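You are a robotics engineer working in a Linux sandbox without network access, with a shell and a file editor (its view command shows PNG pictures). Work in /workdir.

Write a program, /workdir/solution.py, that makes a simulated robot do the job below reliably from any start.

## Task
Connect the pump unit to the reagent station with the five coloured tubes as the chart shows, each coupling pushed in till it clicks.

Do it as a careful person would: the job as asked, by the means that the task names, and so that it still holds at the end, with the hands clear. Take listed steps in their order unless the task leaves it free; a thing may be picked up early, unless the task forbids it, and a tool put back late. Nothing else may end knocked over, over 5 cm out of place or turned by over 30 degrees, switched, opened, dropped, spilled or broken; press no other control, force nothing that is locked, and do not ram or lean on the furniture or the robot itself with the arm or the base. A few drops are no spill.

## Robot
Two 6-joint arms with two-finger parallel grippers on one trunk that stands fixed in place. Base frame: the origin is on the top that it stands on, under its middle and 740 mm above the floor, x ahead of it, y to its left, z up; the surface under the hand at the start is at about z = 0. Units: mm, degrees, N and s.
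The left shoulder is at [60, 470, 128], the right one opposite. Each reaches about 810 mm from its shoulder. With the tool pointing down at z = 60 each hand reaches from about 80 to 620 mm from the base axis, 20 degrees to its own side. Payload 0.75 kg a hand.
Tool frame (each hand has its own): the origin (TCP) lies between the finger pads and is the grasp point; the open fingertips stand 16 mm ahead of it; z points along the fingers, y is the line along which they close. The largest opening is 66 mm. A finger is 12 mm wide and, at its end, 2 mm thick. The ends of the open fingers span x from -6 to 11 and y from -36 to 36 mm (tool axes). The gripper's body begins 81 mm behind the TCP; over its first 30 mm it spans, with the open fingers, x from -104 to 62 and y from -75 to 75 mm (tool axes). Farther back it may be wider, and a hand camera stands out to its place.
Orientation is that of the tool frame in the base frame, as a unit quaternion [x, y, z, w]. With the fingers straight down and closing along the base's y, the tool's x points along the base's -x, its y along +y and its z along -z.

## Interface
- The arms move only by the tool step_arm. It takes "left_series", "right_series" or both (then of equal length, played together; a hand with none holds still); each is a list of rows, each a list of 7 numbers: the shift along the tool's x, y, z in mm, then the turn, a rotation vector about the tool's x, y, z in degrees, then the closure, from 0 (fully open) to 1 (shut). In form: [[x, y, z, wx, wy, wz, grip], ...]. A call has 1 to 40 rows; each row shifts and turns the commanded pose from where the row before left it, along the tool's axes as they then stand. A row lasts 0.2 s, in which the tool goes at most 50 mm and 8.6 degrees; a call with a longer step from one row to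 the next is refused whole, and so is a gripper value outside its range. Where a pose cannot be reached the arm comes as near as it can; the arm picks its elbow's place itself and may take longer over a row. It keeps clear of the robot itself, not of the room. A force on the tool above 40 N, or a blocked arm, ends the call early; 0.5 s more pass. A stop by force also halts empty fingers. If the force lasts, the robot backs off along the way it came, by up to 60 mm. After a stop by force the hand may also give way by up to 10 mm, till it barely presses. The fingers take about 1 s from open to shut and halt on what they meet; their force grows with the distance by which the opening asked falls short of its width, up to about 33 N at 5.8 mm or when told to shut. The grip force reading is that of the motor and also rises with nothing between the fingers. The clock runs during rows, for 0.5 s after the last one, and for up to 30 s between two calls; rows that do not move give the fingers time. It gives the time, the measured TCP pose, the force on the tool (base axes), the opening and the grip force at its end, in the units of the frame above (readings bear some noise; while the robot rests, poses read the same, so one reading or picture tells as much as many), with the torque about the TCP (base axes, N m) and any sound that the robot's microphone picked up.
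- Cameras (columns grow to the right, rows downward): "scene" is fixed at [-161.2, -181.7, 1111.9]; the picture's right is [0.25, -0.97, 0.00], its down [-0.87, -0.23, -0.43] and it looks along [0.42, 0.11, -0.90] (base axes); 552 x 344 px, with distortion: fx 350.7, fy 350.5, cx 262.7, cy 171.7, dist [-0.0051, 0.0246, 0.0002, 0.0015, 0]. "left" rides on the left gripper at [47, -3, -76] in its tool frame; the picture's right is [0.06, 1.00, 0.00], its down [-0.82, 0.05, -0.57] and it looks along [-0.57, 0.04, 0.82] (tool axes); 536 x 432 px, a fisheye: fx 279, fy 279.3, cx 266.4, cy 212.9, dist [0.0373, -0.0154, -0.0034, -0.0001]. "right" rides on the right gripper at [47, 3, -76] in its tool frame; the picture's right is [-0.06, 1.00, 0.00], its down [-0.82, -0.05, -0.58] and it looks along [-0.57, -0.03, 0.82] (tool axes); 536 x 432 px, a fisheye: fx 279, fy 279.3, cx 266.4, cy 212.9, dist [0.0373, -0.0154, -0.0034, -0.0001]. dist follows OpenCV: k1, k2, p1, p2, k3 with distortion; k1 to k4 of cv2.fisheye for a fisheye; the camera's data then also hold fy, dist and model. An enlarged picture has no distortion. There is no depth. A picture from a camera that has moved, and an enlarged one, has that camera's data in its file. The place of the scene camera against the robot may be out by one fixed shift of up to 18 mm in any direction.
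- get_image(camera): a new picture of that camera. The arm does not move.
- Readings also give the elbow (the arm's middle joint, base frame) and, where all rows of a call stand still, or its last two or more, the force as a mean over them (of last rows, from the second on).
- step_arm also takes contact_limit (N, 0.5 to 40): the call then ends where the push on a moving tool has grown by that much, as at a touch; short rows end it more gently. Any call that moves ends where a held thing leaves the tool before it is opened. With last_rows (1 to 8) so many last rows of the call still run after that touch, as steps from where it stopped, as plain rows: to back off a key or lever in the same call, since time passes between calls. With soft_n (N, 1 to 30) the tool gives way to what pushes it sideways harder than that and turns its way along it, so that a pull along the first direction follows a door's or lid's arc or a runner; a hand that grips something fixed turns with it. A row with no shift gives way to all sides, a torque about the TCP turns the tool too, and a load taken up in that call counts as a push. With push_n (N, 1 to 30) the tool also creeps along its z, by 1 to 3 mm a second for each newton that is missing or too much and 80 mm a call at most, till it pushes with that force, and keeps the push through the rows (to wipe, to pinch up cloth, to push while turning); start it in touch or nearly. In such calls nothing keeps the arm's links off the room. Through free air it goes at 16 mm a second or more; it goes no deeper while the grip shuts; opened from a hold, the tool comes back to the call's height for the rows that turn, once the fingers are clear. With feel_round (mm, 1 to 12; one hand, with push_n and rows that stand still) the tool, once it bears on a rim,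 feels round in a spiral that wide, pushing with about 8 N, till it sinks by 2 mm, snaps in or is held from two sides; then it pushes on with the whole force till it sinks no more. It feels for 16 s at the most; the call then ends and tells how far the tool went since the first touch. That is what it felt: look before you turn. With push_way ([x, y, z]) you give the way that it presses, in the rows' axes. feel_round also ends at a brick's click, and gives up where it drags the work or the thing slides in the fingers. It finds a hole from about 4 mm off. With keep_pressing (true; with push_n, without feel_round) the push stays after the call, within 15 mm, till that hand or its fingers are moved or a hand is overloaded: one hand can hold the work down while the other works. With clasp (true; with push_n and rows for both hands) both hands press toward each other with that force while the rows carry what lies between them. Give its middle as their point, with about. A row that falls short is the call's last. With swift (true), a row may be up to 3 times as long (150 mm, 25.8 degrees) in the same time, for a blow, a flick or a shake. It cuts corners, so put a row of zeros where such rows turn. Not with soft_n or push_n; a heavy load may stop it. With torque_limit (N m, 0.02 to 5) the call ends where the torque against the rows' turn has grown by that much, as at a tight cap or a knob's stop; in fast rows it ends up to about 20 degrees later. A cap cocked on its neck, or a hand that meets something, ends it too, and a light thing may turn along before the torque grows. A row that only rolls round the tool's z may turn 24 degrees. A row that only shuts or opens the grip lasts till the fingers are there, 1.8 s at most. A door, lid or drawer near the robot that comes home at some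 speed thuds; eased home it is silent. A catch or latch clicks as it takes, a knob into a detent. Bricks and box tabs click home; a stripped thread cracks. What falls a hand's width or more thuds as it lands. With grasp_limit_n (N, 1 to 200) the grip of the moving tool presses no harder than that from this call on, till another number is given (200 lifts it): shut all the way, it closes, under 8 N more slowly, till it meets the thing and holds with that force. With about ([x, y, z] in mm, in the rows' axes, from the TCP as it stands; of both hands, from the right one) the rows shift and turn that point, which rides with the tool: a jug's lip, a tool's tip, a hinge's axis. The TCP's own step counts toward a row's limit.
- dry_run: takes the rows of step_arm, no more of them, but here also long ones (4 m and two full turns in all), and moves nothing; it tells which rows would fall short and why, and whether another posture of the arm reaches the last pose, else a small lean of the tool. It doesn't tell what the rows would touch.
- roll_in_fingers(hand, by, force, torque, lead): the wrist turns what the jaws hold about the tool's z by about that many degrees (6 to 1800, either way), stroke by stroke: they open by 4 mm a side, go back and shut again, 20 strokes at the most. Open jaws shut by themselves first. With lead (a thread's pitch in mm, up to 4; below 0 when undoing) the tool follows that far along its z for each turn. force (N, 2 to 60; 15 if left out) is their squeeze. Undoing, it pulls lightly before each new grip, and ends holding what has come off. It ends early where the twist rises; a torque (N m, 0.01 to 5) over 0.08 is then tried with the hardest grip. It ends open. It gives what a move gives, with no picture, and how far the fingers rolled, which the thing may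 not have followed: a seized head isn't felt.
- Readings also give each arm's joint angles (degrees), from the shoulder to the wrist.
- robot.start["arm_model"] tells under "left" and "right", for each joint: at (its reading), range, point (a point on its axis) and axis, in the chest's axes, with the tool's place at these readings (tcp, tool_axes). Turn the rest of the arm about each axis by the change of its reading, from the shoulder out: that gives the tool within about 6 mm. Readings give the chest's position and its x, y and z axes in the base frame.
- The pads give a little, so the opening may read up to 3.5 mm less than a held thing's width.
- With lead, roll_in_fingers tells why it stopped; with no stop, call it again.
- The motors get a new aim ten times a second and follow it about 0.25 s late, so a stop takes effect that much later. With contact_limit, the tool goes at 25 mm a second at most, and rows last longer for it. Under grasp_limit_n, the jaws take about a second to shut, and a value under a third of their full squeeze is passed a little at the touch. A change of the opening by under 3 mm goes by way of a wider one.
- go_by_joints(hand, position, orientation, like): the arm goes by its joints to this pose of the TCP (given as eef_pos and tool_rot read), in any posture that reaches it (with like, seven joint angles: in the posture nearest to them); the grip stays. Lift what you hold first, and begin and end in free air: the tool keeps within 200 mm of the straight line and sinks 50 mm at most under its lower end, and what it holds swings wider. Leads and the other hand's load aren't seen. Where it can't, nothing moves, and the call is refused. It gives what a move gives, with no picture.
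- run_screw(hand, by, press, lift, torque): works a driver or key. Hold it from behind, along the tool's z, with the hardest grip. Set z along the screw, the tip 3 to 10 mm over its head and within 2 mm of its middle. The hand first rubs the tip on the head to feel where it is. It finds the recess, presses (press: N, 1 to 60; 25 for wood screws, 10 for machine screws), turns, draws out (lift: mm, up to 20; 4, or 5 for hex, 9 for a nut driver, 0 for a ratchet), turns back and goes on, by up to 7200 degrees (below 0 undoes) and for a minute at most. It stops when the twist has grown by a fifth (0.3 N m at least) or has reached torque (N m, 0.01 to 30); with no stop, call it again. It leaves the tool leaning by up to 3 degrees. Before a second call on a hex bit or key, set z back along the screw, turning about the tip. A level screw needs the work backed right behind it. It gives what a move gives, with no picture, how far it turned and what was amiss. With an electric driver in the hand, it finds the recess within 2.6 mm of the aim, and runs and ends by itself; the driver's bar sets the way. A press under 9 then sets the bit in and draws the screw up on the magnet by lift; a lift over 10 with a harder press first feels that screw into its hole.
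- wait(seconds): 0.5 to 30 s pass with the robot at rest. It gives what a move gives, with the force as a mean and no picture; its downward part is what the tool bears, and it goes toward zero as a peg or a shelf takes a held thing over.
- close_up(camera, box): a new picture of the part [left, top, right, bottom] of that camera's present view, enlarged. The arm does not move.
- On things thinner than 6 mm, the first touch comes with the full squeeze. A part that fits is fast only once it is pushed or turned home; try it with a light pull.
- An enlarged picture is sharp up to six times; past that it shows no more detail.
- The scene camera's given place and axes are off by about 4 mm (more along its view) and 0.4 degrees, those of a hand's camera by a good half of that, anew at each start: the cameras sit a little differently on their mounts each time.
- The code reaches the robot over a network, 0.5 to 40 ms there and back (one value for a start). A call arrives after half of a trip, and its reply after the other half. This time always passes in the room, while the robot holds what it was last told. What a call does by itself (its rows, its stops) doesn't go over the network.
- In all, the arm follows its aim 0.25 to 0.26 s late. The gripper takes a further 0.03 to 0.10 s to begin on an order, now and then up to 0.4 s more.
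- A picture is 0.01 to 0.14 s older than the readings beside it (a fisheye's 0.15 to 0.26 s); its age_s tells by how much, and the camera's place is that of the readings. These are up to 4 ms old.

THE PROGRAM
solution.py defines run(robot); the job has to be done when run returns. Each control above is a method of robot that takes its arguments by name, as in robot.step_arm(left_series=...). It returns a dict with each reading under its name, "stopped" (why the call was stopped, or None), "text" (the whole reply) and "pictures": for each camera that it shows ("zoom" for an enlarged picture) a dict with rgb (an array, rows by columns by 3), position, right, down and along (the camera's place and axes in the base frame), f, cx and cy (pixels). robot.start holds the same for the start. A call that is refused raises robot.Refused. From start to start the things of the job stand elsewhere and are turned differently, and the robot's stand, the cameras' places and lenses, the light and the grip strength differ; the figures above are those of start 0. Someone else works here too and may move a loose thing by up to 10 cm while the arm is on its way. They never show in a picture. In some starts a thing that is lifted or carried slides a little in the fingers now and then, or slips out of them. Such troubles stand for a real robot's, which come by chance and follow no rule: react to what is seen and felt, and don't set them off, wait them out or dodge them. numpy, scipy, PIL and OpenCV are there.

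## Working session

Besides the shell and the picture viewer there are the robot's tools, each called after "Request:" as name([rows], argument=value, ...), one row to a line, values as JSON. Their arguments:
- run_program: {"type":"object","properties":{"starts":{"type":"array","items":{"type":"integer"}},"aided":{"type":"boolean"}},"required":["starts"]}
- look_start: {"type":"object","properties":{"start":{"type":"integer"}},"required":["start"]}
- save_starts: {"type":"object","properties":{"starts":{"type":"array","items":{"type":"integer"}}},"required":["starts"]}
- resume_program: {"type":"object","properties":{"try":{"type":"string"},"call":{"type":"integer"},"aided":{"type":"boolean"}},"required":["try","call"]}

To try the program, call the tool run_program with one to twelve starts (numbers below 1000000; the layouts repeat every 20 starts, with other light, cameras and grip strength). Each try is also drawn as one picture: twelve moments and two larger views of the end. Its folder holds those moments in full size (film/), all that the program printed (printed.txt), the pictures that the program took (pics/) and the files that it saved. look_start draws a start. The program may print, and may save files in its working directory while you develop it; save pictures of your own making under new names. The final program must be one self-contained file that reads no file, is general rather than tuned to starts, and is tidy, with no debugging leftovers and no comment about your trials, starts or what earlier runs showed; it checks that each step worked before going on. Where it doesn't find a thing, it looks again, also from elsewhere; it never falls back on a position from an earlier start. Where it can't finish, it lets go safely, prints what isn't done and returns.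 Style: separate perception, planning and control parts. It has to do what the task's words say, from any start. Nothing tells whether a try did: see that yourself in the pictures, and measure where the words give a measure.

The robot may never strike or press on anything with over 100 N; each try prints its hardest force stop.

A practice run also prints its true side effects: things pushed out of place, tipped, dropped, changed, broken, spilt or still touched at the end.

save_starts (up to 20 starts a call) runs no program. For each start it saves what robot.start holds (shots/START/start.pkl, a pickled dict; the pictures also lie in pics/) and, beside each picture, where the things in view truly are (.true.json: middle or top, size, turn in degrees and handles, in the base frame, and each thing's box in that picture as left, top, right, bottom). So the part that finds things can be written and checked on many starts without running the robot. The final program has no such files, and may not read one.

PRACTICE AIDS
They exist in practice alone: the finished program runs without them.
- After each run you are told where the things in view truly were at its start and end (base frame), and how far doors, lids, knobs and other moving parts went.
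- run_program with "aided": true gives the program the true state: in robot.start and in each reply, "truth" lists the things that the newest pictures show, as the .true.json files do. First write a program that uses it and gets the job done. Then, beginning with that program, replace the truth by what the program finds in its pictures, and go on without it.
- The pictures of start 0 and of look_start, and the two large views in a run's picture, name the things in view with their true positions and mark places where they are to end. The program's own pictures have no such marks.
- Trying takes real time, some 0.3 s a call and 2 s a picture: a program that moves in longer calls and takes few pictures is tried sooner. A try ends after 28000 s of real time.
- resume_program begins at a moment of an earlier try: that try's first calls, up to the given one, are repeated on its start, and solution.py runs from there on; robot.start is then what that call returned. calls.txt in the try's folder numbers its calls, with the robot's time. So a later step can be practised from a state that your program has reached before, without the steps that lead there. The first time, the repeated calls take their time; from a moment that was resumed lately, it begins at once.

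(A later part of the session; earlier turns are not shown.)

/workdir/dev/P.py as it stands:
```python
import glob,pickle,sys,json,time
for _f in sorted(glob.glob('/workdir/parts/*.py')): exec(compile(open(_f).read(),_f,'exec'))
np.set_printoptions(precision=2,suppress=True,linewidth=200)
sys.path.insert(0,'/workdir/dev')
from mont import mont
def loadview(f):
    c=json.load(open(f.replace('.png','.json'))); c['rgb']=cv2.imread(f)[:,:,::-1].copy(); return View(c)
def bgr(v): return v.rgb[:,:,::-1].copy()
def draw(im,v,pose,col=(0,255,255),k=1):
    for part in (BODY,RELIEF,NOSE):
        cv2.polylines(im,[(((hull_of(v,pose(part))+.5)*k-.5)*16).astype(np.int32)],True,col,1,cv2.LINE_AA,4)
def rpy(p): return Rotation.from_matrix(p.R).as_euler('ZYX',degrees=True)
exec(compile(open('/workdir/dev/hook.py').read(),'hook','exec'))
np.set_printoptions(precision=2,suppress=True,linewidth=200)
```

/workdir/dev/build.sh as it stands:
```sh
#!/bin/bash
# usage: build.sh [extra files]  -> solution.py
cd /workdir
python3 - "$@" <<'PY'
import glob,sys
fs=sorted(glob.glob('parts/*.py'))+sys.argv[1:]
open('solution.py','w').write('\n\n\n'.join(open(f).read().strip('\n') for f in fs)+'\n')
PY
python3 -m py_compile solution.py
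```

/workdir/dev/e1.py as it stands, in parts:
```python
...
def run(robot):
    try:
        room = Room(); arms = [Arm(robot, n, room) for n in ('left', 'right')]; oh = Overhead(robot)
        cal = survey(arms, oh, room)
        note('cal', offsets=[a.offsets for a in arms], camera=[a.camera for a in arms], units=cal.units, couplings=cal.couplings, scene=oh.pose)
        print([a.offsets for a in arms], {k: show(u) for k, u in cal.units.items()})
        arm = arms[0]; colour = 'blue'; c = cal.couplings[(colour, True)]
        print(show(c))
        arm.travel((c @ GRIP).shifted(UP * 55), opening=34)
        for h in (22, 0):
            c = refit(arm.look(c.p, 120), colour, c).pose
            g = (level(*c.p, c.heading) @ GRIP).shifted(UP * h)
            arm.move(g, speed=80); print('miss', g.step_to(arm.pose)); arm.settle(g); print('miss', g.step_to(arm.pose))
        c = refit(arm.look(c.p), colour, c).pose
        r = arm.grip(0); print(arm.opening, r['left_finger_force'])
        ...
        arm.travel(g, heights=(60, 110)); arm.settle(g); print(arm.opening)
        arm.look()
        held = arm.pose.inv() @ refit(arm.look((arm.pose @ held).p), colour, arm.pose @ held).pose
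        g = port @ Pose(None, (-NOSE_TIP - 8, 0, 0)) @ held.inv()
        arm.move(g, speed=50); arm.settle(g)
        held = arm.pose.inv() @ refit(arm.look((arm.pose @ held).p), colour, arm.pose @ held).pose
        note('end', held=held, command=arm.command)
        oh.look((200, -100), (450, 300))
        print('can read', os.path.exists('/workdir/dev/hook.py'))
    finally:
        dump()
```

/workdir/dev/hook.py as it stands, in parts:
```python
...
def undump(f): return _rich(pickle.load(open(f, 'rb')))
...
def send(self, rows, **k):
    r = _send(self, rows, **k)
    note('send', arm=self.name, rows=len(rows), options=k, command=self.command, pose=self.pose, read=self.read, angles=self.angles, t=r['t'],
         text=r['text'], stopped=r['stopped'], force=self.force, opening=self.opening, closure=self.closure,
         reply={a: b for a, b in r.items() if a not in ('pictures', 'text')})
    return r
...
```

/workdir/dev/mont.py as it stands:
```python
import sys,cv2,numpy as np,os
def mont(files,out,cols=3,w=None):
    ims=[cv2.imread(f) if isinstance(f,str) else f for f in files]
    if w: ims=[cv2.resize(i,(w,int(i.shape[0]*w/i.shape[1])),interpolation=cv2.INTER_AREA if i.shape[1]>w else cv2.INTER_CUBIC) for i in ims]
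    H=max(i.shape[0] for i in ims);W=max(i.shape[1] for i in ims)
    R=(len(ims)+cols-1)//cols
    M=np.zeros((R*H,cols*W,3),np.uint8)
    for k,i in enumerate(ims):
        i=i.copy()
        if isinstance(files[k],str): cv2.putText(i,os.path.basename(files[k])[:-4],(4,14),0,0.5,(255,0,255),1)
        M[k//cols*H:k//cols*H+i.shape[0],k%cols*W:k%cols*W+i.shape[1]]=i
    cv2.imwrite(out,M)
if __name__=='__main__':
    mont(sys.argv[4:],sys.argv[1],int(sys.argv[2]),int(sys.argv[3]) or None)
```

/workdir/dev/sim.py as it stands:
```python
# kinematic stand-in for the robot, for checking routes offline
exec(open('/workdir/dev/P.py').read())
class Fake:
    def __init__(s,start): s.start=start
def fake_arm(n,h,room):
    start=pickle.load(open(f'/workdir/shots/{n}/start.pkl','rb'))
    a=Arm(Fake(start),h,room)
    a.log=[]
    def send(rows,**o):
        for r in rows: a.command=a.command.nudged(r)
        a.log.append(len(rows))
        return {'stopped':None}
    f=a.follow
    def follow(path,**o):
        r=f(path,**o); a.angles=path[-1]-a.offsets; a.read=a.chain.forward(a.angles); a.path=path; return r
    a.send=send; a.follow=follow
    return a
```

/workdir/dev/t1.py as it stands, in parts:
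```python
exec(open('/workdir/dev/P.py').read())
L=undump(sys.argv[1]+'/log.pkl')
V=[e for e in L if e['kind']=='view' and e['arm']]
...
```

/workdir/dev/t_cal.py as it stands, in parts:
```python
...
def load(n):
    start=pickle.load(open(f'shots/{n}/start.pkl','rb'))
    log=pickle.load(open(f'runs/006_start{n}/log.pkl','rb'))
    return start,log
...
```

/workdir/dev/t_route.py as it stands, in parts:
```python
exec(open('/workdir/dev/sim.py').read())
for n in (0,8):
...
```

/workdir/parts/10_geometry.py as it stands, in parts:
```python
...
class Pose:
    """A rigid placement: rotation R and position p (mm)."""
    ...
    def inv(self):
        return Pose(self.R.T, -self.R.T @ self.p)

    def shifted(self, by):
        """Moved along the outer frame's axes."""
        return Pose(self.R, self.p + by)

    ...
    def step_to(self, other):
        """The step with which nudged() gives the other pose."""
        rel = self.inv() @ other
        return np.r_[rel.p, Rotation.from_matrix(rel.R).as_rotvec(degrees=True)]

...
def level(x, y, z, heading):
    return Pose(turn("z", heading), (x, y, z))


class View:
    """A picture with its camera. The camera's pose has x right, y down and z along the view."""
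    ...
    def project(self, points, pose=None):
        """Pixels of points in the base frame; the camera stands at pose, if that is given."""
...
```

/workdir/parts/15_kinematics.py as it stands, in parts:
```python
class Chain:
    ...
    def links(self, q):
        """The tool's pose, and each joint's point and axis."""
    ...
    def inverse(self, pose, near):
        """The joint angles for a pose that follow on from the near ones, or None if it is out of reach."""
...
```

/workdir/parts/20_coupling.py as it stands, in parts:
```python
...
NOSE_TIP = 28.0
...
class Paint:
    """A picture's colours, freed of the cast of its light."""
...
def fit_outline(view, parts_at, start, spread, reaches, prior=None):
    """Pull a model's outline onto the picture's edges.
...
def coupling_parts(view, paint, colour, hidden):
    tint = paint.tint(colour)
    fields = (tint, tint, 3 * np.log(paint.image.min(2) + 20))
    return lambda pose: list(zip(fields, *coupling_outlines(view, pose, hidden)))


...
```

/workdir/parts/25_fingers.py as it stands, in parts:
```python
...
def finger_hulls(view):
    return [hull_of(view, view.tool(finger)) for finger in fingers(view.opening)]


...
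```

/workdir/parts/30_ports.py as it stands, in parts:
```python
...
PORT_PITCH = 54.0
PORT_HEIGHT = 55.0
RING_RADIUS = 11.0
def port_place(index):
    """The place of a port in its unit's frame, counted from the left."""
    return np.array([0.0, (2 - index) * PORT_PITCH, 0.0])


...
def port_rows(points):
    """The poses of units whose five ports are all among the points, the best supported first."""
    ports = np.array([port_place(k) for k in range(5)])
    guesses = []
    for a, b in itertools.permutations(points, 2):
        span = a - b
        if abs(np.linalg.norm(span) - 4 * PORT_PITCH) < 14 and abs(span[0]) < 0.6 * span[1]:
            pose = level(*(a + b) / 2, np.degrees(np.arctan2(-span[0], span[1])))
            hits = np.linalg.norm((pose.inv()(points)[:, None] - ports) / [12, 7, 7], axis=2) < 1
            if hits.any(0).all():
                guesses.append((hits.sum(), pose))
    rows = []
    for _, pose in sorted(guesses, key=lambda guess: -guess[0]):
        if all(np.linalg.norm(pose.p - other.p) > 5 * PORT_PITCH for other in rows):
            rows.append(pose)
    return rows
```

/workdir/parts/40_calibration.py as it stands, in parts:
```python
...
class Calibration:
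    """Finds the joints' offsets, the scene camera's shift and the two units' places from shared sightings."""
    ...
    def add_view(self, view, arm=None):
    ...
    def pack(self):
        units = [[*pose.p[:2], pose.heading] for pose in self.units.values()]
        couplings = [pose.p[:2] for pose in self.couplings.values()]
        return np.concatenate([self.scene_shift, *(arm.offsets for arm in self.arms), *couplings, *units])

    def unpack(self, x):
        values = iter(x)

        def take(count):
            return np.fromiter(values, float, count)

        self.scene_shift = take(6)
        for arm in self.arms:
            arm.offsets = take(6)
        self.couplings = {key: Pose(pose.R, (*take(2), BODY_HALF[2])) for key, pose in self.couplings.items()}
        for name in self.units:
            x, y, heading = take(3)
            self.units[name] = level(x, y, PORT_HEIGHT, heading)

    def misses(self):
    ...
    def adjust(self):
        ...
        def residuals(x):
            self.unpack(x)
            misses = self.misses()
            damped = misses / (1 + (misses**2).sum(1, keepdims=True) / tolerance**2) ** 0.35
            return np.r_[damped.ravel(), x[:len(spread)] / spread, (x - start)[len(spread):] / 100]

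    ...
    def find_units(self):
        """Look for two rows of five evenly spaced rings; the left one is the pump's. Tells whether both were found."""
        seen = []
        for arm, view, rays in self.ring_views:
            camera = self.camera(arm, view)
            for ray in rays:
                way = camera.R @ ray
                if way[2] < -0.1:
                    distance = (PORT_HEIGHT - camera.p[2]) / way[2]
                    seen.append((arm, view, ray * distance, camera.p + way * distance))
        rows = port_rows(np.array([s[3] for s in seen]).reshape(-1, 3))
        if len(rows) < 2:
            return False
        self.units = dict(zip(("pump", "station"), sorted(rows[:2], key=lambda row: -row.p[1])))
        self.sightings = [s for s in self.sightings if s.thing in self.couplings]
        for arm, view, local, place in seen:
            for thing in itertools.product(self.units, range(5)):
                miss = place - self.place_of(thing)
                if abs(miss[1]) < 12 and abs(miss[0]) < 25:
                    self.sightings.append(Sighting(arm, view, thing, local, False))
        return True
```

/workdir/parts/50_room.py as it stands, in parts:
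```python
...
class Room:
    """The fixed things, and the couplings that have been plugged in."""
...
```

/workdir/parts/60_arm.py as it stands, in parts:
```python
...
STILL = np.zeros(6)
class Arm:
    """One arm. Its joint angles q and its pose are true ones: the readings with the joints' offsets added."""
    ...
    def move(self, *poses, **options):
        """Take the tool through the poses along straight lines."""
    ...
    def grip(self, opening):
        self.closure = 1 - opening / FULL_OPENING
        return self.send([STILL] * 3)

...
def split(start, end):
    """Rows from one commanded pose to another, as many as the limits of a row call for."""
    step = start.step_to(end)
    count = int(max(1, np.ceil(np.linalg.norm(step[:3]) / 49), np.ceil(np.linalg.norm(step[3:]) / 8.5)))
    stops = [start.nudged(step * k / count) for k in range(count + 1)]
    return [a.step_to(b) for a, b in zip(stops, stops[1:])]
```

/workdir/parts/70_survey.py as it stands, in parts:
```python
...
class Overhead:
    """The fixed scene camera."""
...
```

View /workdir/v/a.png

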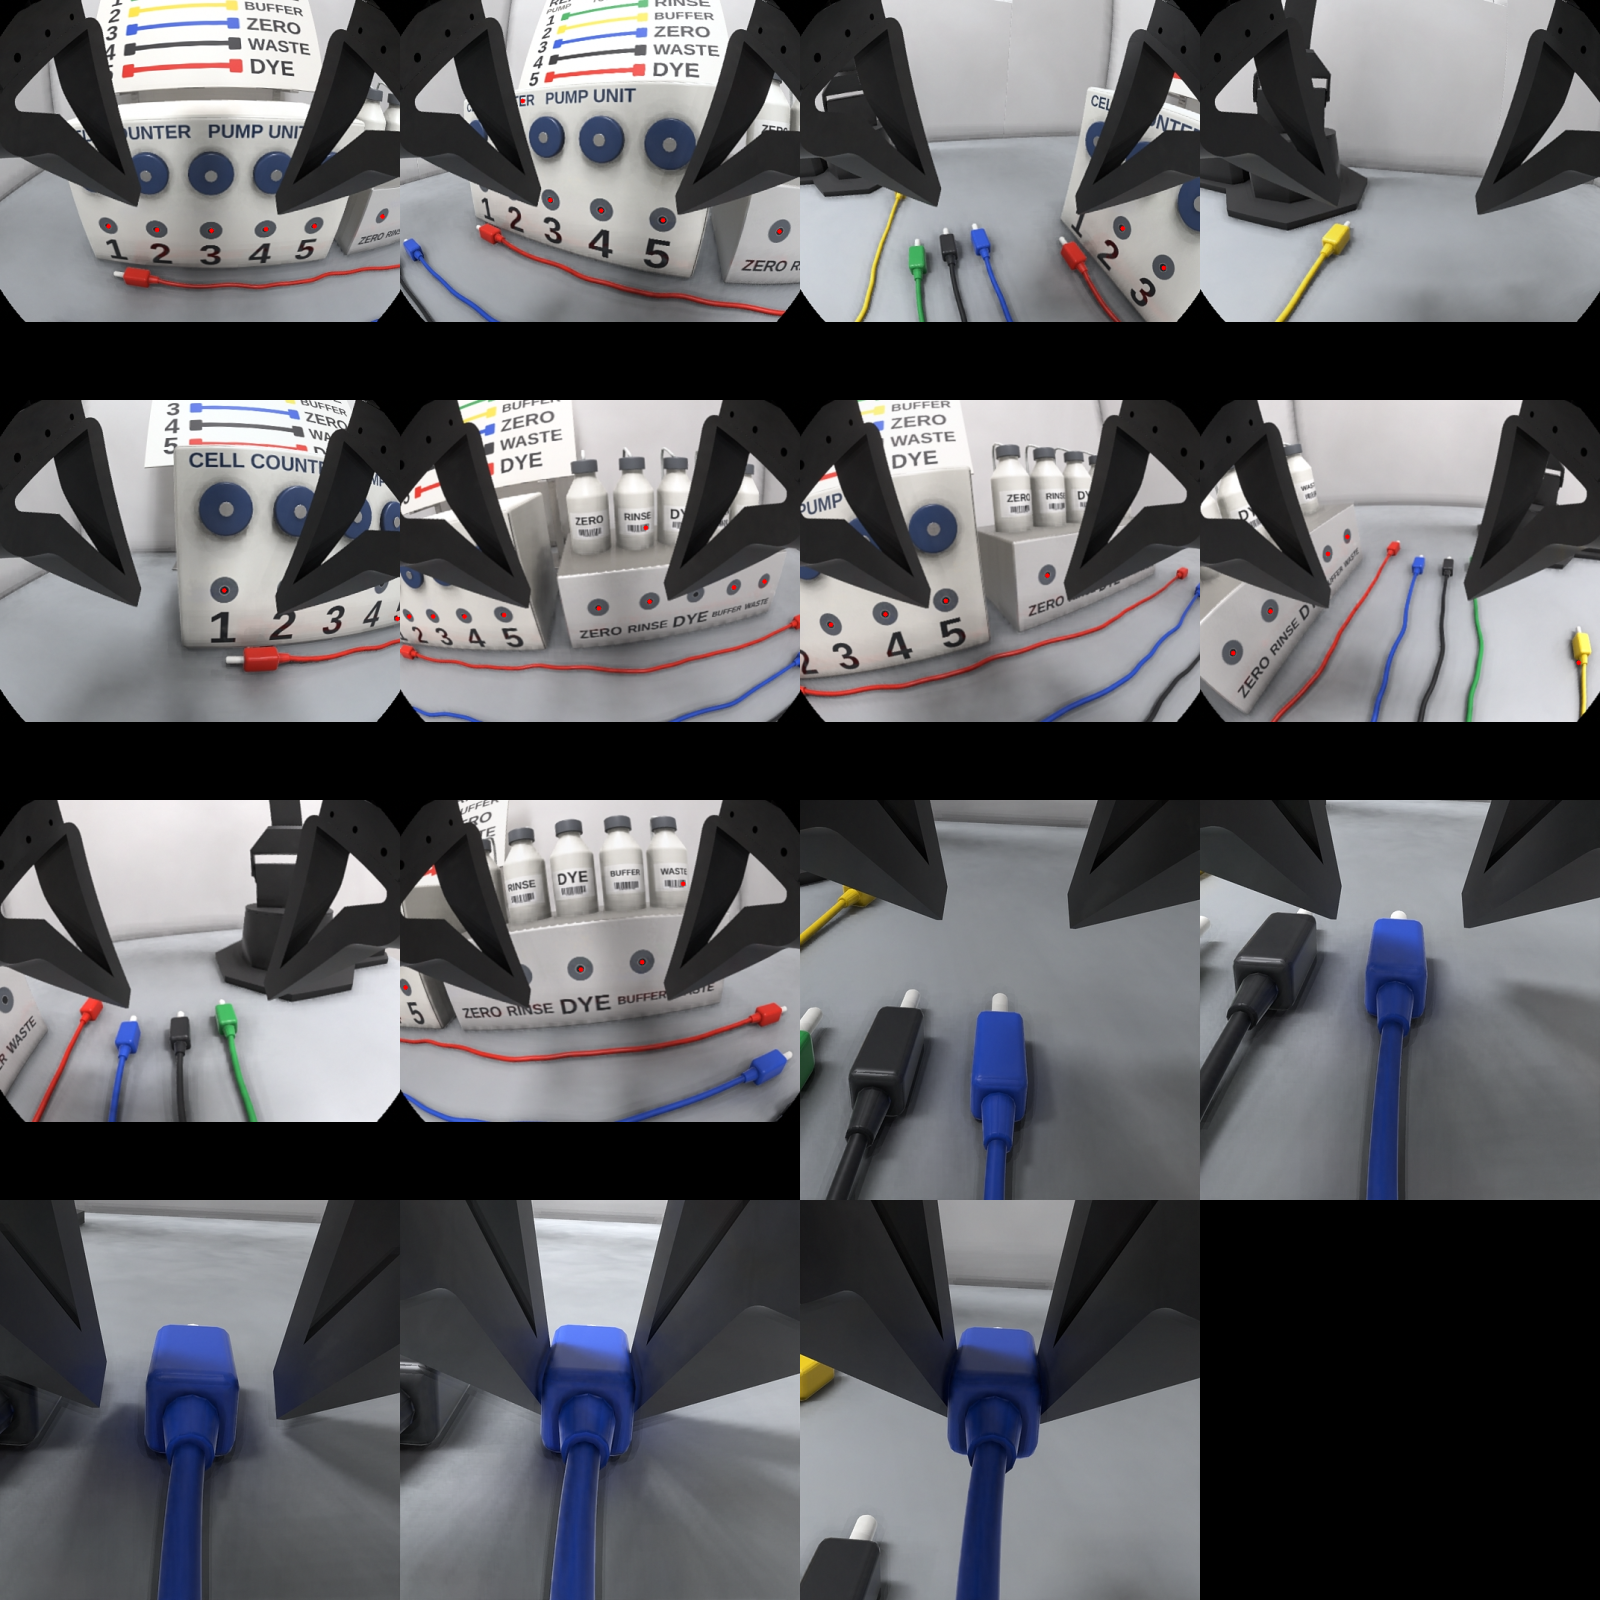

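```bash
cd /workdir; cat > dev/replay.py <<'EOF'
exec(open('/workdir/dev/sim.py').read())
def replay(folder,n):
    L=undump(folder+'/log.pkl')
    room=Room(); arms={h:fake_arm(n,h,room) for h in ('left','right')}
    C=[e for e in L if e['kind']=='cal'][0]
    for a,c in zip(arms.values(),C['camera']): a.camera=c
    start=arms['left'].robot.start
    cal=Calibration(list(arms.values()),View(start['pictures']['scene']).pose)
    for e in L:
        if e['kind']=='cal': break
        if e['kind']=='view': cal.add_view(e['view'],arms.get(e['arm']))
    return L,arms,cal
EOF
cat > dev/t2.py <<'EOF'
exec(open('/workdir/dev/replay.py').read())
L,arms,cal=replay('runs/007_start8',8)
cal.adjust()
print([(s.arm.name if s.arm else 'S',s.thing[0][:3]) for s in cal.sightings])
for arm,view,rays in cal.ring_views:
    camera=cal.camera(arm,view); w=rays@camera.R.T
    print(arm.name,(camera.p+w*((55-camera.p[2])/w[:,2:]))[:,:2].round().tolist())
EOF
python3 dev/t2.py
```

```text
[('S', 'gre'), ('S', 'yel'), ('S', 'bla'), ('S', 'gre'), ('S', 'yel'), ('S', 'blu'), ('S', 'bla'), ('S', 'gre'), ('S', 'yel'), ('S', 'blu'), ('S', 'bla'), ('S', 'blu'), ('S', 'bla'), ('S', 'red'), ('S', 'blu'), ('S', 'bla'), ('S', 'red'), ('left', 'red'), ('left', 'blu'), ('left', 'red'), ('left', 'gre'), ('left', 'blu'), ('left', 'bla'), ('left', 'red'), ('left', 'yel'), ('left', 'red'), ('right', 'yel'), ('right', 'blu'), ('right', 'bla'), ('right', 'red'), ('right', 'gre'), ('right', 'blu'), ('right', 'blu'), ('right', 'red')]
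left [[367.0, 171.0], [369.0, 114.0], [371.0, -2.0], [366.0, 227.0], [370.0, 56.0], [374.0, -116.0]]
left [[374.0, 65.0], [371.0, 124.0], [377.0, 6.0], [-630.0, -810.0], [382.0, -110.0]]
left [[366.0, 173.0], [368.0, 116.0]]
left []
left [[370.0, 221.0], [304.0, 87.0]]
right [[371.0, -98.0], [372.0, -155.0], [374.0, -326.0], [374.0, -270.0], [366.0, 182.0], [371.0, 12.0], [369.0, 128.0], [369.0, 70.0], [680.0, -231.0]]
right [[375.0, 64.0], [375.0, 4.0], [377.0, -111.0], [375.0, 124.0]]
right [[105.0, -156.0], [371.0, -160.0], [373.0, -332.0], [372.0, -275.0], [371.0, -103.0]]
right []
right [[381.0, -266.0], [378.0, -206.0], [371.0, 27.0], [-3409.0, 1383.0]]
```

```bash
cd /workdir; cat > dev/t2.py <<'EOF'
exec(open('/workdir/dev/replay.py').read())
L,arms,cal=replay('runs/007_start8',8)
PORT_HEIGHT=59.
cal.adjust(); cal.find_units(); cal.adjust(); cal.find_units()
for PORT_HEIGHT in (56,57,58,59,60,61,62):
  row=[]
  for PORT_PITCH in (53,54,55,56,57):
    cal.adjust(); m=cal.misses(); row.append(np.log1p((m**2).sum(1)/4).sum())
  print(PORT_HEIGHT,np.array(row))
EOF
python3 dev/t2.py
```

```text
56 [22.61 16.4  16.88 22.6  29.98]
57 [20.84 14.83 15.81 22.06 29.86]
58 [19.26 13.52 15.01 21.76 29.91]
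59 [17.92 12.51 14.52 21.71 30.13]
60 [16.86 11.85 14.37 21.93 30.55]
61 [16.09 11.56 14.55 22.41 31.19]
62 [15.64 11.66 15.09 23.16 32.04]
```

```bash
cd /workdir; python3 - <<'EOF'
s=open('parts/30_ports.py').read()
s=s.replace("PORT_HEIGHT = 55.0","PORT_HEIGHT = 60.0")
s=s.replace('''    ports = np.array([port_place(k) for k in range(5)])
''','')
s=s.replace('''        if abs(np.linalg.norm(span) - 4 * PORT_PITCH) < 14 and abs(span[0]) < 0.6 * span[1]:
            pose = level(*(a + b) / 2, np.degrees(np.arctan2(-span[0], span[1])))
            hits = np.linalg.norm((pose.inv()(points)[:, None] - ports) / [12, 7, 7], axis=2) < 1
            if hits.any(0).all():
                guesses.append((hits.sum(), pose))
''','''        if abs(np.linalg.norm(span) / PORT_PITCH - 4) < 0.5 and abs(span[0]) < 0.6 * span[1]:
            hits = np.linalg.norm((points[:, None] - np.linspace(a, b, 5)) / [15, 9, 9], axis=2) < 1
            if hits.any(0).all():
                guesses.append((hits.sum(), level(*(a + b) / 2, np.degrees(np.arctan2(-span[0], span[1])))))
''')
open('parts/30_ports.py','w').write(s)
s=open('parts/40_calibration.py').read()
s=s.replace("units = [[*pose.p[:2], pose.heading]","units = [[*pose.p, pose.heading]")
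s=s.replace('''        for name in self.units:
            x, y, heading = take(3)
            self.units[name] = level(x, y, PORT_HEIGHT, heading)
''','''        self.units = {name: level(*take(4)) for name in self.units}
''')
s=s.replace("""            return np.r_[damped.ravel(), x[:len(spread)] / spread, (x - start)[len(spread):] / 100]""",
"""            heights = [(pose.p[2] - PORT_HEIGHT) / 2 for pose in self.units.values()]
            return np.r_[damped.ravel(), heights, x[:len(spread)] / spread, (x - start)[len(spread):] / 100]""")
s=s.replace("if abs(miss[1]) < 12 and abs(miss[0]) < 25:","if abs(miss[1]) < 18 and abs(miss[0]) < 25:")
open('parts/40_calibration.py','w').write(s)
EOF
cat > dev/hook.py <<'EOF'
# ---- development hooks
import pickle, os, time, json, io, base64, zlib
np.set_printoptions(precision=1, suppress=True, linewidth=200)
LOG = []
class Counted:
    def __init__(self, robot, calls=0): self.robot, self.calls, self.start, self.Refused = robot, calls, robot.start, robot.Refused
    def __getattr__(self, name):
        def call(**k):
            self.calls += 1; r = getattr(self.robot, name)(**k); self.last = r; return r
        return call
class _P(pickle.Pickler):
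    light = False
    def persistent_id(self, o):
        if isinstance(o, Counted): return 'ROBOT'
        if isinstance(o, type) and o.__module__ == Pose.__module__: return o.__name__
        if self.light and isinstance(o, np.ndarray) and o.dtype == np.uint8 and o.ndim == 3: return 'NONE'
class _U(pickle.Unpickler):
    robot = None
    def persistent_load(self, i): return self.robot if i == 'ROBOT' else None if i == 'NONE' else globals()[i]
def note(kind, **k): LOG.append(dict(kind=kind, **k))
def dump():
    with open('log.pkl', 'wb') as f: _P(f).dump(LOG)
def undump(f): return _U(open(f, 'rb')).load()
def checkpoint(robot, state, name=''):
    with open(f'ck_{robot.calls}.pkl', 'wb') as f:
        p = _P(f); p.light = True; p.dump(state)
    print('checkpoint', robot.calls, name)
def restore(robot):
    u = _U(io.BytesIO(zlib.decompress(base64.b64decode(STATE)))); u.robot = robot; robot.calls = STATE_CALL
    return u.load()
def truth_of(r):
    T = r.get('truth', []); return T['things'] if isinstance(T, dict) else T
_look, _send, _olook = Arm.look, Arm.send, Overhead.look
def look(self, *a, **k):
    v = _look(self, *a, **k); note('view', arm=self.name, view=v, call=self.robot.calls, truth=truth_of(self.robot.last)); return v
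def olook(self, *a, **k):
    v = _olook(self, *a, **k); note('view', arm=None, view=v, call=self.robot.calls, truth=truth_of(self.robot.last)); return v
def send(self, rows, **k):
    r = _send(self, rows, **k)
    note('send', arm=self.name, rows=len(rows), options=k, command=self.command, pose=self.pose, read=self.read, angles=self.angles, t=r['t'],
         text=r['text'], stopped=r['stopped'], force=self.force, opening=self.opening, closure=self.closure, call=self.robot.calls,
         reply={a: b for a, b in r.items() if a not in ('pictures', 'text')})
    return r
Arm.look, Arm.send, Overhead.look = look, send, olook
def rpy(p): return Rotation.from_matrix(p.R).as_euler('ZYX', degrees=True)
def show(p): return f'{p.p} {rpy(p)}'
EOF
cat > dev/state.sh <<'EOF'
#!/bin/bash
# usage: state.sh run_folder call -> dev/state.py
python3 - "$1" "$2" <<'PY'
import sys,base64,zlib
b=open(f'{sys.argv[1]}/ck_{sys.argv[2]}.pkl','rb').read()
open('/workdir/dev/state.py','w').write(f'STATE_CALL = {sys.argv[2]}\nSTATE = {base64.b64encode(zlib.compress(b))!r}\n')
PY
EOF
chmod +x dev/state.sh
python3 - <<'EOF'
s=open('/workdir/dev/e1.py').read()
s=s.replace("    try:\n        room","    robot = Counted(robot)\n    try:\n        room")
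s=s.replace("        arm = arms[0]; colour","        cal.sightings = cal.ring_views = []; checkpoint(robot, (room, arms, oh, cal))\n        arm = arms[0]; colour")
s=s.replace("        print('can read', os.path.exists('/workdir/dev/hook.py'))\n","        checkpoint(robot, (room, arms, oh, cal, held, port))\n")
open('/workdir/dev/e1.py','w').write(s)
EOF
dev/build.sh dev/hook.py dev/e1.py
```

```text
(no output)
```

Request:
run_program(starts=[8])

```text
start 8: the program ran to its end; ended at 69 s after 53 calls; force stops 0; side effects: line blue tube a is still touched; picture: runs/008_start8/film.png
truly, at the start (base frame, mm): blue tube middle [254.0, -49.0, 3.0]; blue coupling middle [249.0, 239.0, 8.0], turned -89.0 degrees; blue coupling middle [259.0, -337.0, 8.0], turned -97.0 degrees; green tube middle [179.0, -62.0, 3.0]; green coupling middle [182.0, 226.0, 8.0], turned -62.0 degrees; green coupling middle [175.0, -350.0, 8.0], turned -70.0 degrees; red tube middle [325.0, -97.0, 3.0]; red coupling middle [337.0, 190.0, 8.0], turned -48.0 degrees; red coupling middle [313.0, -385.0, 8.0], turned -49.0 degrees; yellow tube middle [106.0, 78.0, 3.0]; yellow coupling middle [158.0, 362.0, 8.0], turned -74.0 degrees; yellow coupling middle [55.0, -205.0, 8.0], turned -117.0 degrees; black tube middle [215.0, -50.0, 3.0]; black coupling middle [215.0, 238.0, 8.0], turned -66.0 degrees; black coupling middle [215.0, -338.0, 8.0], turned -72.0 degrees
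truly, at the end (base frame, mm): blue tube middle [236.0, -93.0, 17.0]; blue coupling middle [326.0, 109.0, 62.0], turned 100.0 degrees; blue coupling middle [264.0, -371.0, 8.0], turned 176.0 degrees; green tube middle [179.0, -62.0, 3.0]; green coupling middle [182.0, 226.0, 8.0], turned -62.0 degrees; green coupling middle [175.0, -350.0, 8.0], turned -70.0 degrees; red tube middle [325.0, -97.0, 3.0]; red coupling middle [337.0, 190.0, 8.0], turned -48.0 degrees; red coupling middle [313.0, -385.0, 8.0], turned -49.0 degrees; yellow tube middle [106.0, 78.0, 3.0]; yellow coupling middle [158.0, 362.0, 8.0], turned -74.0 degrees; yellow coupling middle [55.0, -205.0, 8.0], turned -117.0 degrees; black tube middle [214.0, -50.0, 3.0]; black coupling middle [215.0, 238.0, 8.0], turned 0.0 degrees; black coupling middle [215.0, -338.0, 8.0], turned 31.0 degrees
[array([ 0.8,  0.5, -0.2, -3.9,  2.3,  0.5]), array([ 1.3, -0.4,  0.4, -0.6, -1.6,  2.9])] {'pump': '[355.4 112.7  60.8] [0.4 0.  0. ]', 'station': '[ 358.8 -206.9   61. ] [1.1 0.  0. ]'}
checkpoint 30 
[243.5 239.4   8. ] [90.4  0.   0. ]
  fit [243.7 239.8   6. ] [91.2 -0.2 -0.2] [ 99.3 100.  100. ] [146, 32, 26] | in grip [ -0.5   0.5 -56.9] [ 0.6 -0.3 -0.2]
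miss [ 0.4  1.1 -0.3 -0.1  0.4  0.1]
miss [-0.4 -0.6 -0.7  0.1  0.1 -0.1]
  fit [243.  240.9   6.7] [91.1 -0.5  0.4] [100. 100. 100.] [116, 16, 12] | in grip [  1.2   1.3 -22.1] [-0.1 -0.6  0.5]
miss [ 0.1 -0.5 -0.9 -0.1  0.1 -0.3]
miss [ 0.4 -0.3  0.1 -0.1  0.2 -0.1]
  fit [243.1 240.7   7.6] [91.4 -0.2  0.1] [100. 100. 100.] [99, 6, 1] | in grip [0.1 0.2 1.3] [ 0.2 -0.4  0.1]
14.8 29.2
  fit [242.8 240.7   7.4] [90.9 -0.3  0.5] [100. 100. 100.] [52, 6, 1] | in grip [0.1 0.5 1.3] [-0.1 -0.5  0.4]
14.8
  fit [244.3 239.1  68.8] [91.2  0.1  0. ] [100. 100.   0.] [51, 6, 0] | in grip [0.  0.4 1.5] [ 0.  -0.   0.2]
14.8
  fit [301.9 112.7  60.5] [ 0.6 -0.1  0.3] [100. 100.   0.] [51, 6, 0] | in grip [-0.1  0.3  1.5] [ 0.3 -0.1  0.1]
  fit [319.5 113.5  62.1] [ 1.3  0.  -0. ] [100. 100.   0.] [52, 6, 0] | in grip [-0.   0.4  1.7] [ 0.8 -0.1 -0.2]
checkpoint 53
```

```bash
cd /workdir; cat > dev/last.py <<'EOF'
# usage: last.py run n [cols] [w]: montage of the last n views, upright, with fits
exec(open('/workdir/dev/P.py').read())
L=undump(sys.argv[1]+'/log.pkl')
ims=[]
for e in L:
    if e['kind']=='view':
        v=e['view']; ims.append([bgr(v),e])
    if e['kind']=='fit' and ims: draw(ims[-1][0],v,e['pose'])
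    if e['kind']=='ring' and ims:
        a=np.linspace(0,6.283,40)
        for r in (11,3.7): cv2.polylines(ims[-1][0],[(v.project(e['pose'](np.c_[0*a,r*np.cos(a),r*np.sin(a)]))*16).astype(np.int32)],True,(255,0,255),1,cv2.LINE_AA,4)
sel=sys.argv[2]
if '-' in sel[1:]:
    a,b=map(int,sel.split('-')); ims=[i for i in ims if a<=i[1]['call']<=b]
elif ',' in sel: ims=[i for i in ims if str(i[1]['call']) in sel.split(',')]
else: ims=ims[-int(sel):]
out=[]
for im,e in ims:
    if e['arm']: im=im[::-1,::-1].copy()
    cv2.putText(im,str(e['call']),(5,25),0,0.8,(255,0,255),2); out.append(im)
mont(out,'v/a.png',int(sys.argv[3]) if len(sys.argv)>3 else 2,int(sys.argv[4]) if len(sys.argv)>4 else 536)
EOF
python3 dev/last.py runs/008_start8 4
```

```text
(no output)
```

View /workdir/v/a.png

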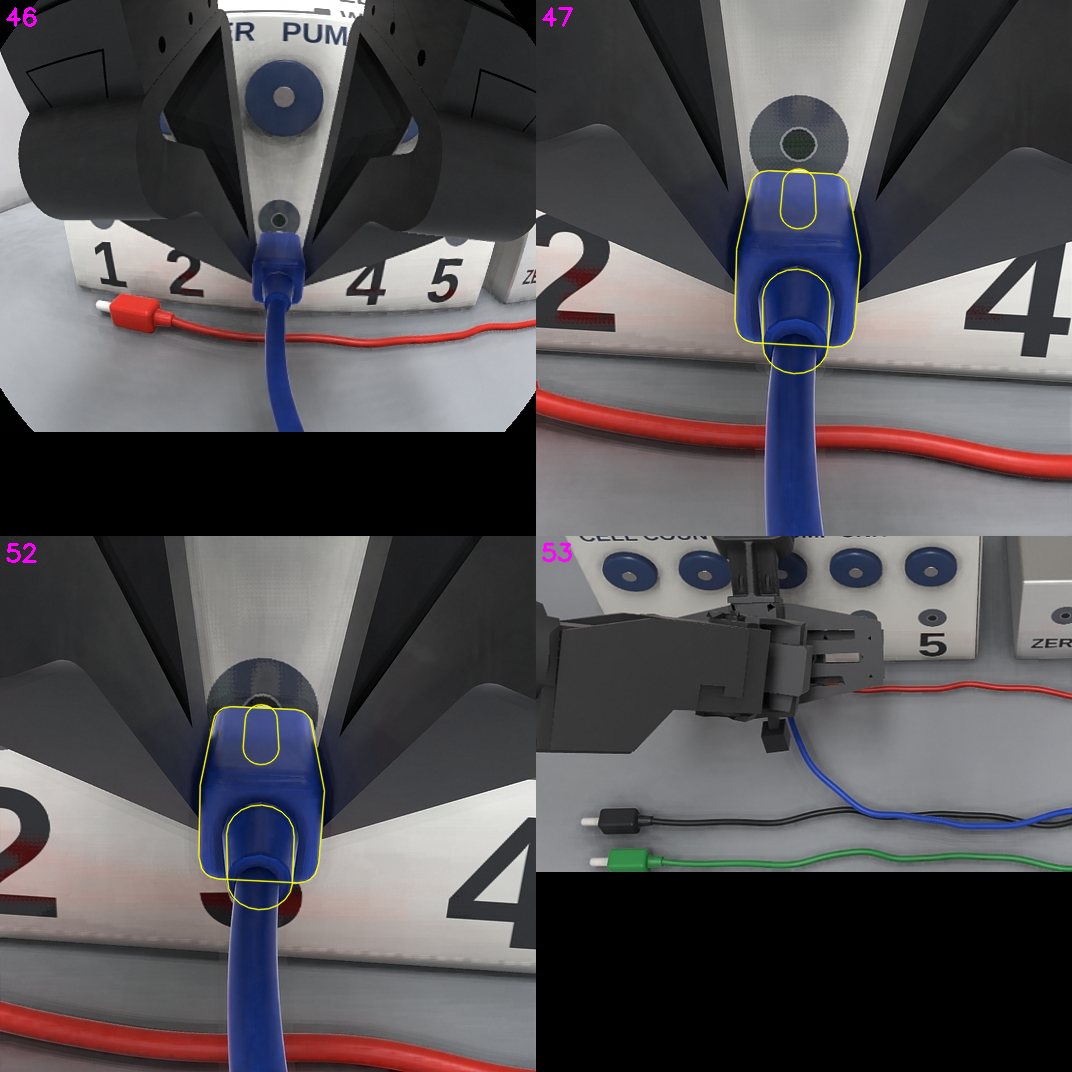

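```bash
cd /workdir; dev/state.sh runs/008_start8 53
cat > dev/e2.py <<'EOF'
def refit(view, colour, guess, spread=(10, 10, 6, 5, 5, 20), reaches=(6, 4, 3, 2, 1.2, 0.8, 0.6)):
    fit = fit_outline(view, coupling_parts(view, Paint(view.rgb), colour, finger_hulls(view)), guess, spread, reaches)
    note('fit', pose=fit.pose)
    return fit
def run(robot):
    robot = Counted(robot)
    room, arms, oh, cal, held, port = restore(robot)
    arm = arms[0]
    try:
        start = arm.pose
        for k in range(1, 15):
            r = arm.move(start.shifted(port.R[:, 0] * 2 * k), speed=25)
            print(k, port.inv()((arm.pose @ held)((NOSE_TIP, 0, 0))), arm.force, r['text'][r['text'].find('chest axes') + 60:][:150].strip())
        print(r['text'])
        v = arm.look((arm.pose @ held).p); h2 = arm.pose.inv() @ refit(v, 'blue', arm.pose @ held).pose
        print(held.step_to(h2))
    finally:
        dump()
EOF
dev/build.sh dev/hook.py dev/state.py dev/e2.py
```

```text
(no output)
```

Request:
resume_program(try="008_start8", call=53)

```text
start 8: the program ran to its end; ended at 84 s after 15 calls; force stops 0; side effects: line blue tube a is still touched; picture: runs/009_start8/film.png
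truly, at the start (base frame, mm): blue tube middle [254.0, -49.0, 3.0]; blue coupling middle [249.0, 239.0, 8.0], turned -89.0 degrees; blue coupling middle [259.0, -337.0, 8.0], turned -97.0 degrees; green tube middle [179.0, -62.0, 3.0]; green coupling middle [182.0, 226.0, 8.0], turned -62.0 degrees; green coupling middle [175.0, -350.0, 8.0], turned -70.0 degrees; red tube middle [325.0, -97.0, 3.0]; red coupling middle [337.0, 190.0, 8.0], turned -48.0 degrees; red coupling middle [313.0, -385.0, 8.0], turned -49.0 degrees; yellow tube middle [106.0, 78.0, 3.0]; yellow coupling middle [158.0, 362.0, 8.0], turned -74.0 degrees; yellow coupling middle [55.0, -205.0, 8.0], turned -117.0 degrees; black tube middle [215.0, -50.0, 3.0]; black coupling middle [215.0, 238.0, 8.0], turned -66.0 degrees; black coupling middle [215.0, -338.0, 8.0], turned -72.0 degrees
truly, at the end (base frame, mm): blue tube middle [241.0, -93.0, 17.0]; blue coupling middle [344.0, 110.0, 60.0], turned 123.0 degrees; blue coupling middle [264.0, -371.0, 8.0], turned 166.0 degrees; green tube middle [179.0, -62.0, 3.0]; green coupling middle [182.0, 226.0, 8.0], turned -62.0 degrees; green coupling middle [175.0, -350.0, 8.0], turned -70.0 degrees; red tube middle [325.0, -97.0, 3.0]; red coupling middle [337.0, 190.0, 8.0], turned -48.0 degrees; red coupling middle [313.0, -385.0, 8.0], turned -49.0 degrees; yellow tube middle [106.0, 78.0, 3.0]; yellow coupling middle [158.0, 362.0, 8.0], turned -74.0 degrees; yellow coupling middle [55.0, -205.0, 8.0], turned -117.0 degrees; black tube middle [215.0, -50.0, 3.0]; black coupling middle [215.0, 238.0, 8.0], turned 16.0 degrees; black coupling middle [215.0, -338.0, 8.0], turned 37.0 degrees
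1 [-6.2  0.6  1. ] [-2.2  4.9  1.1] 0]]
head pan, tilt: [-1.2, 58.6]
2 [-3.2  0.5  1.9] [0.2 0.2 1.9] 0]]
head pan, tilt: [-1.2, 58.6]
3 [-2.3  2.5  0.6] [-2.1  4.8 -0.4] 0]]
head pan, tilt: [-1.2, 58.6]
4 [-0.8  1.8  0.7] [-2.1  3.6  0.2] 0]]
head pan, tilt: [-1.2, 58.6]
5 [0.5 2.4 0.5] [-2.   3.8  0.1] 0]]
head pan, tilt: [-1.2, 58.6]
6 [ 2.2  1.8 -0.8] [-2.4  4.4 -0.1] 0]]
head pan, tilt: [-1.2, 58.6]
7 [ 3.2  1.8 -0.8] [-5.   6.7  1. ] 0]]
head pan, tilt: [-1.2, 58.6]
8 [ 4.4  1.7 -0.7] [-5.7  5.8  1.4] 0]]
head pan, tilt: [-1.2, 58.6]
9 [ 6.   1.7 -0.9] [-4.8  4.  -0.7] 0]]
head pan, tilt: [-1.2, 58.6]
10 [ 7.5  2.  -0.8] [-6.6  6.8  1.9] 0]]
head pan, tilt: [-1.2, 58.6]
11 [ 7.8  2.  -0.8] [-7.8  7.5  2. ] 0]]
head pan, tilt: [-1.2, 58.6]
12 [ 8.7  1.8 -0.7] [-9.4  9.3  4.8] 0]]
head pan, tilt: [-1.2, 58.6]
13 [ 8.9  1.7 -0.6] [-11.6   9.2   3.5] 0]]
head pan, tilt: [-1.2, 58.6]
14 [ 9.7  2.  -1. ] [-14.3  11.4   6.2] 0.0, 1.0]]
head pan, tilt: [-1.2, 58.6]
t: 83.9
left_eef_pos: [326.3, 110.8, 68.7]
left_tool_rot: [-0.019, 0.956, -0.015, 0.293]
left_wrist_force: [-14.3, 11.4, 6.2]
left_wrist_torque: [0.06, -0.11, 0.28]
left_width: 14.9
left_finger_force: 29.4
left_joint angles: [66.5, 15.7, 0.0, 108.1, -42.4, 48.7, 95.4]
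left_elbow: [116.6, 340.0, 403.6]
right_eef_pos: [301.5, -470.9, 295.9]
right_tool_rot: [-0.001, 1.0, 0.012, -0.005]
right_wrist_force: [-0.1, 0.0, -0.7]
right_wrist_torque: [-0.01, -0.01, -0.03]
right_width: 65.8
right_finger_force: 0.0
right_joint angles: [-1.4, -20.5, 0.0, 97.9, 1.4, 103.2, -1.2]
right_elbow: [7.6, -467.4, 429.9]
left joints allow a turn about the tool's z of: [270.0, -80.0]
chest position: [0.1, 0.0, 128.0]
chest axes: [[1.0, 0.0, 0.0001], [0.0, 1.0, 0.0], [-0.0001, 0.0, 1.0]]
head pan, tilt: [-1.2, 58.6]
[-0.   0.   0.1 -0.4 -0.8  0.1]
```

```bash
cd /workdir; cat >> dev/hook.py <<'EOF'
def extra(r):
    return ' | '.join(l for l in r['text'].split('\n') if l.strip() and not l.startswith(('t:', 'left', 'right', 'chest', 'head pan')))
EOF
cat > dev/e2.py <<'EOF'
def refit(view, colour, guess, spread=(10, 10, 6, 5, 5, 20), reaches=(6, 4, 3, 2, 1.2, 0.8, 0.6)):
    fit = fit_outline(view, coupling_parts(view, Paint(view.rgb), colour, finger_hulls(view)), guess, spread, reaches)
    note('fit', pose=fit.pose)
    return fit
def run(robot):
    robot = Counted(robot)
    room, arms, oh, cal, held, port = restore(robot)
    arm = arms[0]
    def rep(r): print(r['t'], port.inv()((arm.pose @ held)((NOSE_TIP, 0, 0))), rpy(arm.pose @ held), arm.force, extra(r), [k for k in r if not k.startswith(('left', 'right'))])
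    try:
        way = [float(x) for x in arm.pose.R.T @ port.R[:, 0]]
        for f in (6, 12, 18, 24):
            rep(arm.send([STILL] * 10, push_n=f, push_way=way))
        v = arm.look((arm.pose @ held).p); h2 = arm.pose.inv() @ refit(v, 'blue', arm.pose @ held).pose
        print(held.step_to(h2))
        rep(arm.send([STILL] * 10, push_n=5, push_way=[-w for w in way]))
        rep(arm.grip(30))
        v = arm.look((arm.pose @ held).p); print(show(port.inv() @ refit(v, 'blue', arm.pose @ held).pose))
    finally:
        dump()
EOF
dev/build.sh dev/hook.py dev/state.py dev/e2.py
```

```text
(no output)
```

Request:
resume_program(try="008_start8", call=53)

```text
start 8: the program ran to its end; ended at 83 s after 8 calls; force stops 0; side effects: none; picture: runs/010_start8/film.png
truly, at the start (base frame, mm): blue tube middle [254.0, -49.0, 3.0]; blue coupling middle [249.0, 239.0, 8.0], turned -89.0 degrees; blue coupling middle [259.0, -337.0, 8.0], turned -97.0 degrees; green tube middle [179.0, -62.0, 3.0]; green coupling middle [182.0, 226.0, 8.0], turned -62.0 degrees; green coupling middle [175.0, -350.0, 8.0], turned -70.0 degrees; red tube middle [325.0, -97.0, 3.0]; red coupling middle [337.0, 190.0, 8.0], turned -48.0 degrees; red coupling middle [313.0, -385.0, 8.0], turned -49.0 degrees; yellow tube middle [106.0, 78.0, 3.0]; yellow coupling middle [158.0, 362.0, 8.0], turned -74.0 degrees; yellow coupling middle [55.0, -205.0, 8.0], turned -117.0 degrees; black tube middle [215.0, -50.0, 3.0]; black coupling middle [215.0, 238.0, 8.0], turned -66.0 degrees; black coupling middle [215.0, -338.0, 8.0], turned -72.0 degrees
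truly, at the end (base frame, mm): blue tube middle [237.0, -93.0, 6.0]; blue coupling middle [331.0, 134.0, 14.0], turned 82.0 degrees; blue coupling middle [264.0, -372.0, 8.0], turned 3.0 degrees; green tube middle [179.0, -62.0, 3.0]; green coupling middle [182.0, 226.0, 8.0], turned -62.0 degrees; green coupling middle [175.0, -350.0, 8.0], turned -70.0 degrees; red tube middle [325.0, -97.0, 3.0]; red coupling middle [337.0, 190.0, 8.0], turned 80.0 degrees; red coupling middle [313.0, -385.0, 8.0], turned 80.0 degrees; yellow tube middle [106.0, 78.0, 3.0]; yellow coupling middle [158.0, 362.0, 8.0], turned -74.0 degrees; yellow coupling middle [55.0, -205.0, 8.0], turned -117.0 degrees; black tube middle [214.0, -50.0, 3.0]; black coupling middle [215.0, 238.0, 8.0], turned 60.0 degrees; black coupling middle [215.0, -338.0, 8.0], turned -64.0 degrees
71.8 [-0.2 -3.2  4.2] [ 0.7  0.5 -0.5] [-8.7  7.1  1.9]  ['stopped', 'text', 't', 'chest position', 'chest axes', 'head pan, tilt', 'pictures']
74.4 [ 0.1 -7.7  2. ] [-0.2  1.  -0.4] [-13.4   7.5   1.9]  ['stopped', 'text', 't', 'chest position', 'chest axes', 'head pan, tilt', 'pictures']
76.9 [  0.3 -12.6  -1.7] [-0.9  1.8 -0.2] [-21.    9.7   3.9]  ['stopped', 'text', 't', 'chest position', 'chest axes', 'head pan, tilt', 'pictures']
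79.4 [  0.6 -17.3  -4.5] [-1.9  2.5 -0.2] [-26.   11.3   4.8]  ['stopped', 'text', 't', 'chest position', 'chest axes', 'head pan, tilt', 'pictures']
[-0.3 -0.3 -0.2  0.4 -0.1 -0.2]
82.0 [-0.3 -2.2  2.3] [ 1.1  0.2 -0.4] [ 2.9 -4.8 -2.5]  ['stopped', 'text', 't', 'chest position', 'chest axes', 'head pan, tilt', 'pictures']
83.4 [-0.3 -1.3  2.1] [ 1.2  0.2 -0.3] [ 3.5 -5.3 -1.9]  ['stopped', 'text', 't', 'chest position', 'chest axes', 'head pan, tilt', 'pictures']
[-30.   -1.2   1.4] [1.2 0.2 1. ]
```

```bash
cd /workdir; cat > dev/t3.py <<'EOF'
exec(open('/workdir/dev/sim.py').read())
for h in ('left','right'):
  a=fake_arm(8,h,Room()); D=[];T=[]
  for run in ('008_start8','009_start8'):
    for e in undump(f'runs/{run}/log.pkl'):
        if e['kind']=='send' and e['arm']==h:
            q=e['angles']; qc=a.chain.inverse(e['command'],q); tool,pts,ax=a.chain.links(q)
            J=np.c_[np.cross(ax,tool.p-pts)/1000,ax]
            tau=J@np.r_[e['force'],e['reply'][h+'_wrist_torque']]
            D.append(qc-q);T.append(tau)
            if h=='left' and run[2]=='9': print(qc-q,tau)
  D=np.array(D);T=np.array(T)
  for j in range(6):
    k,b=np.polyfit(D[:,j],T[:,j],1); print(h,j,'k %.3f Nm/deg b %.3f rms %.3f'%(k,b,np.std(T[:,j]-k*D[:,j]-b)),np.percentile(D[:,j],[0,10,50,90,100]))
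EOF
python3 dev/t3.py
```

```text
[-0.26  0.54 -0.35 -0.4  -0.15 -0.1 ] [-0.45 -0.19  1.43  0.26  0.93  0.03]
[-0.2   0.52 -0.41 -0.04  0.22 -0.04] [-0.13 -0.77 -0.48 -0.21  0.1  -0.02]
[-0.31  0.64 -0.73  0.21  0.19 -0.74] [-0.48  0.4   1.79  0.38  0.86  0.05]
[-0.32  0.72 -0.77 -0.02 -0.04 -0.32] [-0.2   0.15  1.31  0.27  0.72  0.03]
[-0.43  0.7  -0.77 -0.4  -0.16 -0.32] [-0.31  0.28  1.46  0.37  0.78  0.02]
[-0.54  0.47 -0.78 -0.15 -0.24 -0.69] [-0.34  0.33  1.68  0.4   0.87  0.06]
[-0.65  0.33 -0.76 -0.29 -0.37 -0.72] [-0.01 -0.01  2.35  0.66  1.25  0.09]
[-0.74  0.34 -0.88 -0.29 -0.35 -0.59] [ 0.32 -0.1   2.16  0.67  1.29  0.12]
[-0.71  0.41 -0.92 -0.51 -0.28 -0.18] [0.53 0.68 2.1  0.75 0.85 0.09]
[-0.78  0.69 -0.93 -0.61 -0.42 -0.15] [ 0.38 -0.2   2.48  0.73  1.51  0.09]
[-1.02  0.77 -1.06 -0.61 -0.57 -0.74] [ 0.61 -0.23  2.77  0.87  1.61  0.12]
[-1.1   0.8  -0.93 -1.03 -0.8   0.06] [ 0.77 -1.31  2.7   0.93  1.87  0.09]
[-1.39  0.9  -1.15 -0.83 -0.86 -0.08] [ 1.51 -0.58  3.46  1.33  1.96  0.09]
[-1.43  0.97 -1.16 -1.23 -1.01 -0.21] [ 1.82 -1.73  3.53  1.39  2.36  0.2 ]
left 0 k -0.693 Nm/deg b -0.068 rms 0.430 [-1.43 -0.93 -0.27  0.22  0.78]
left 1 k -0.583 Nm/deg b 0.179 rms 0.506 [-1.12 -0.63  0.47  0.82  0.97]
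left 2 k -2.055 Nm/deg b 0.293 rms 0.730 [-1.16 -0.93 -0.41  0.58  0.99]
left 3 k -0.713 Nm/deg b 0.078 rms 0.307 [-1.23 -0.91 -0.17  0.04  0.24]
left 4 k -0.930 Nm/deg b 0.307 rms 0.830 [-1.01 -0.58 -0.24  0.18  0.43]
left 5 k -0.123 Nm/deg b 0.016 rms 0.056 [-0.8  -0.71 -0.08  0.35  0.6 ]
right 0 k -0.412 Nm/deg b 0.283 rms 0.537 [-0.55 -0.54  0.37  0.97  1.11]
right 1 k 0.352 Nm/deg b 0.248 rms 0.209 [-0.95 -0.71 -0.25  0.34  0.4 ]
right 2 k -1.579 Nm/deg b -0.465 rms 0.881 [-1.56 -0.93 -0.29  0.48  0.62]
right 3 k -0.112 Nm/deg b 0.105 rms 0.100 [-1.08 -1.08 -0.2  -0.03  0.04]
right 4 k -0.112 Nm/deg b -0.072 rms 0.802 [-0.07 -0.06  0.09  0.56  0.69]
right 5 k 0.035 Nm/deg b -0.013 rms 0.074 [-0.59 -0.22  0.39  0.7   0.9 ]
```

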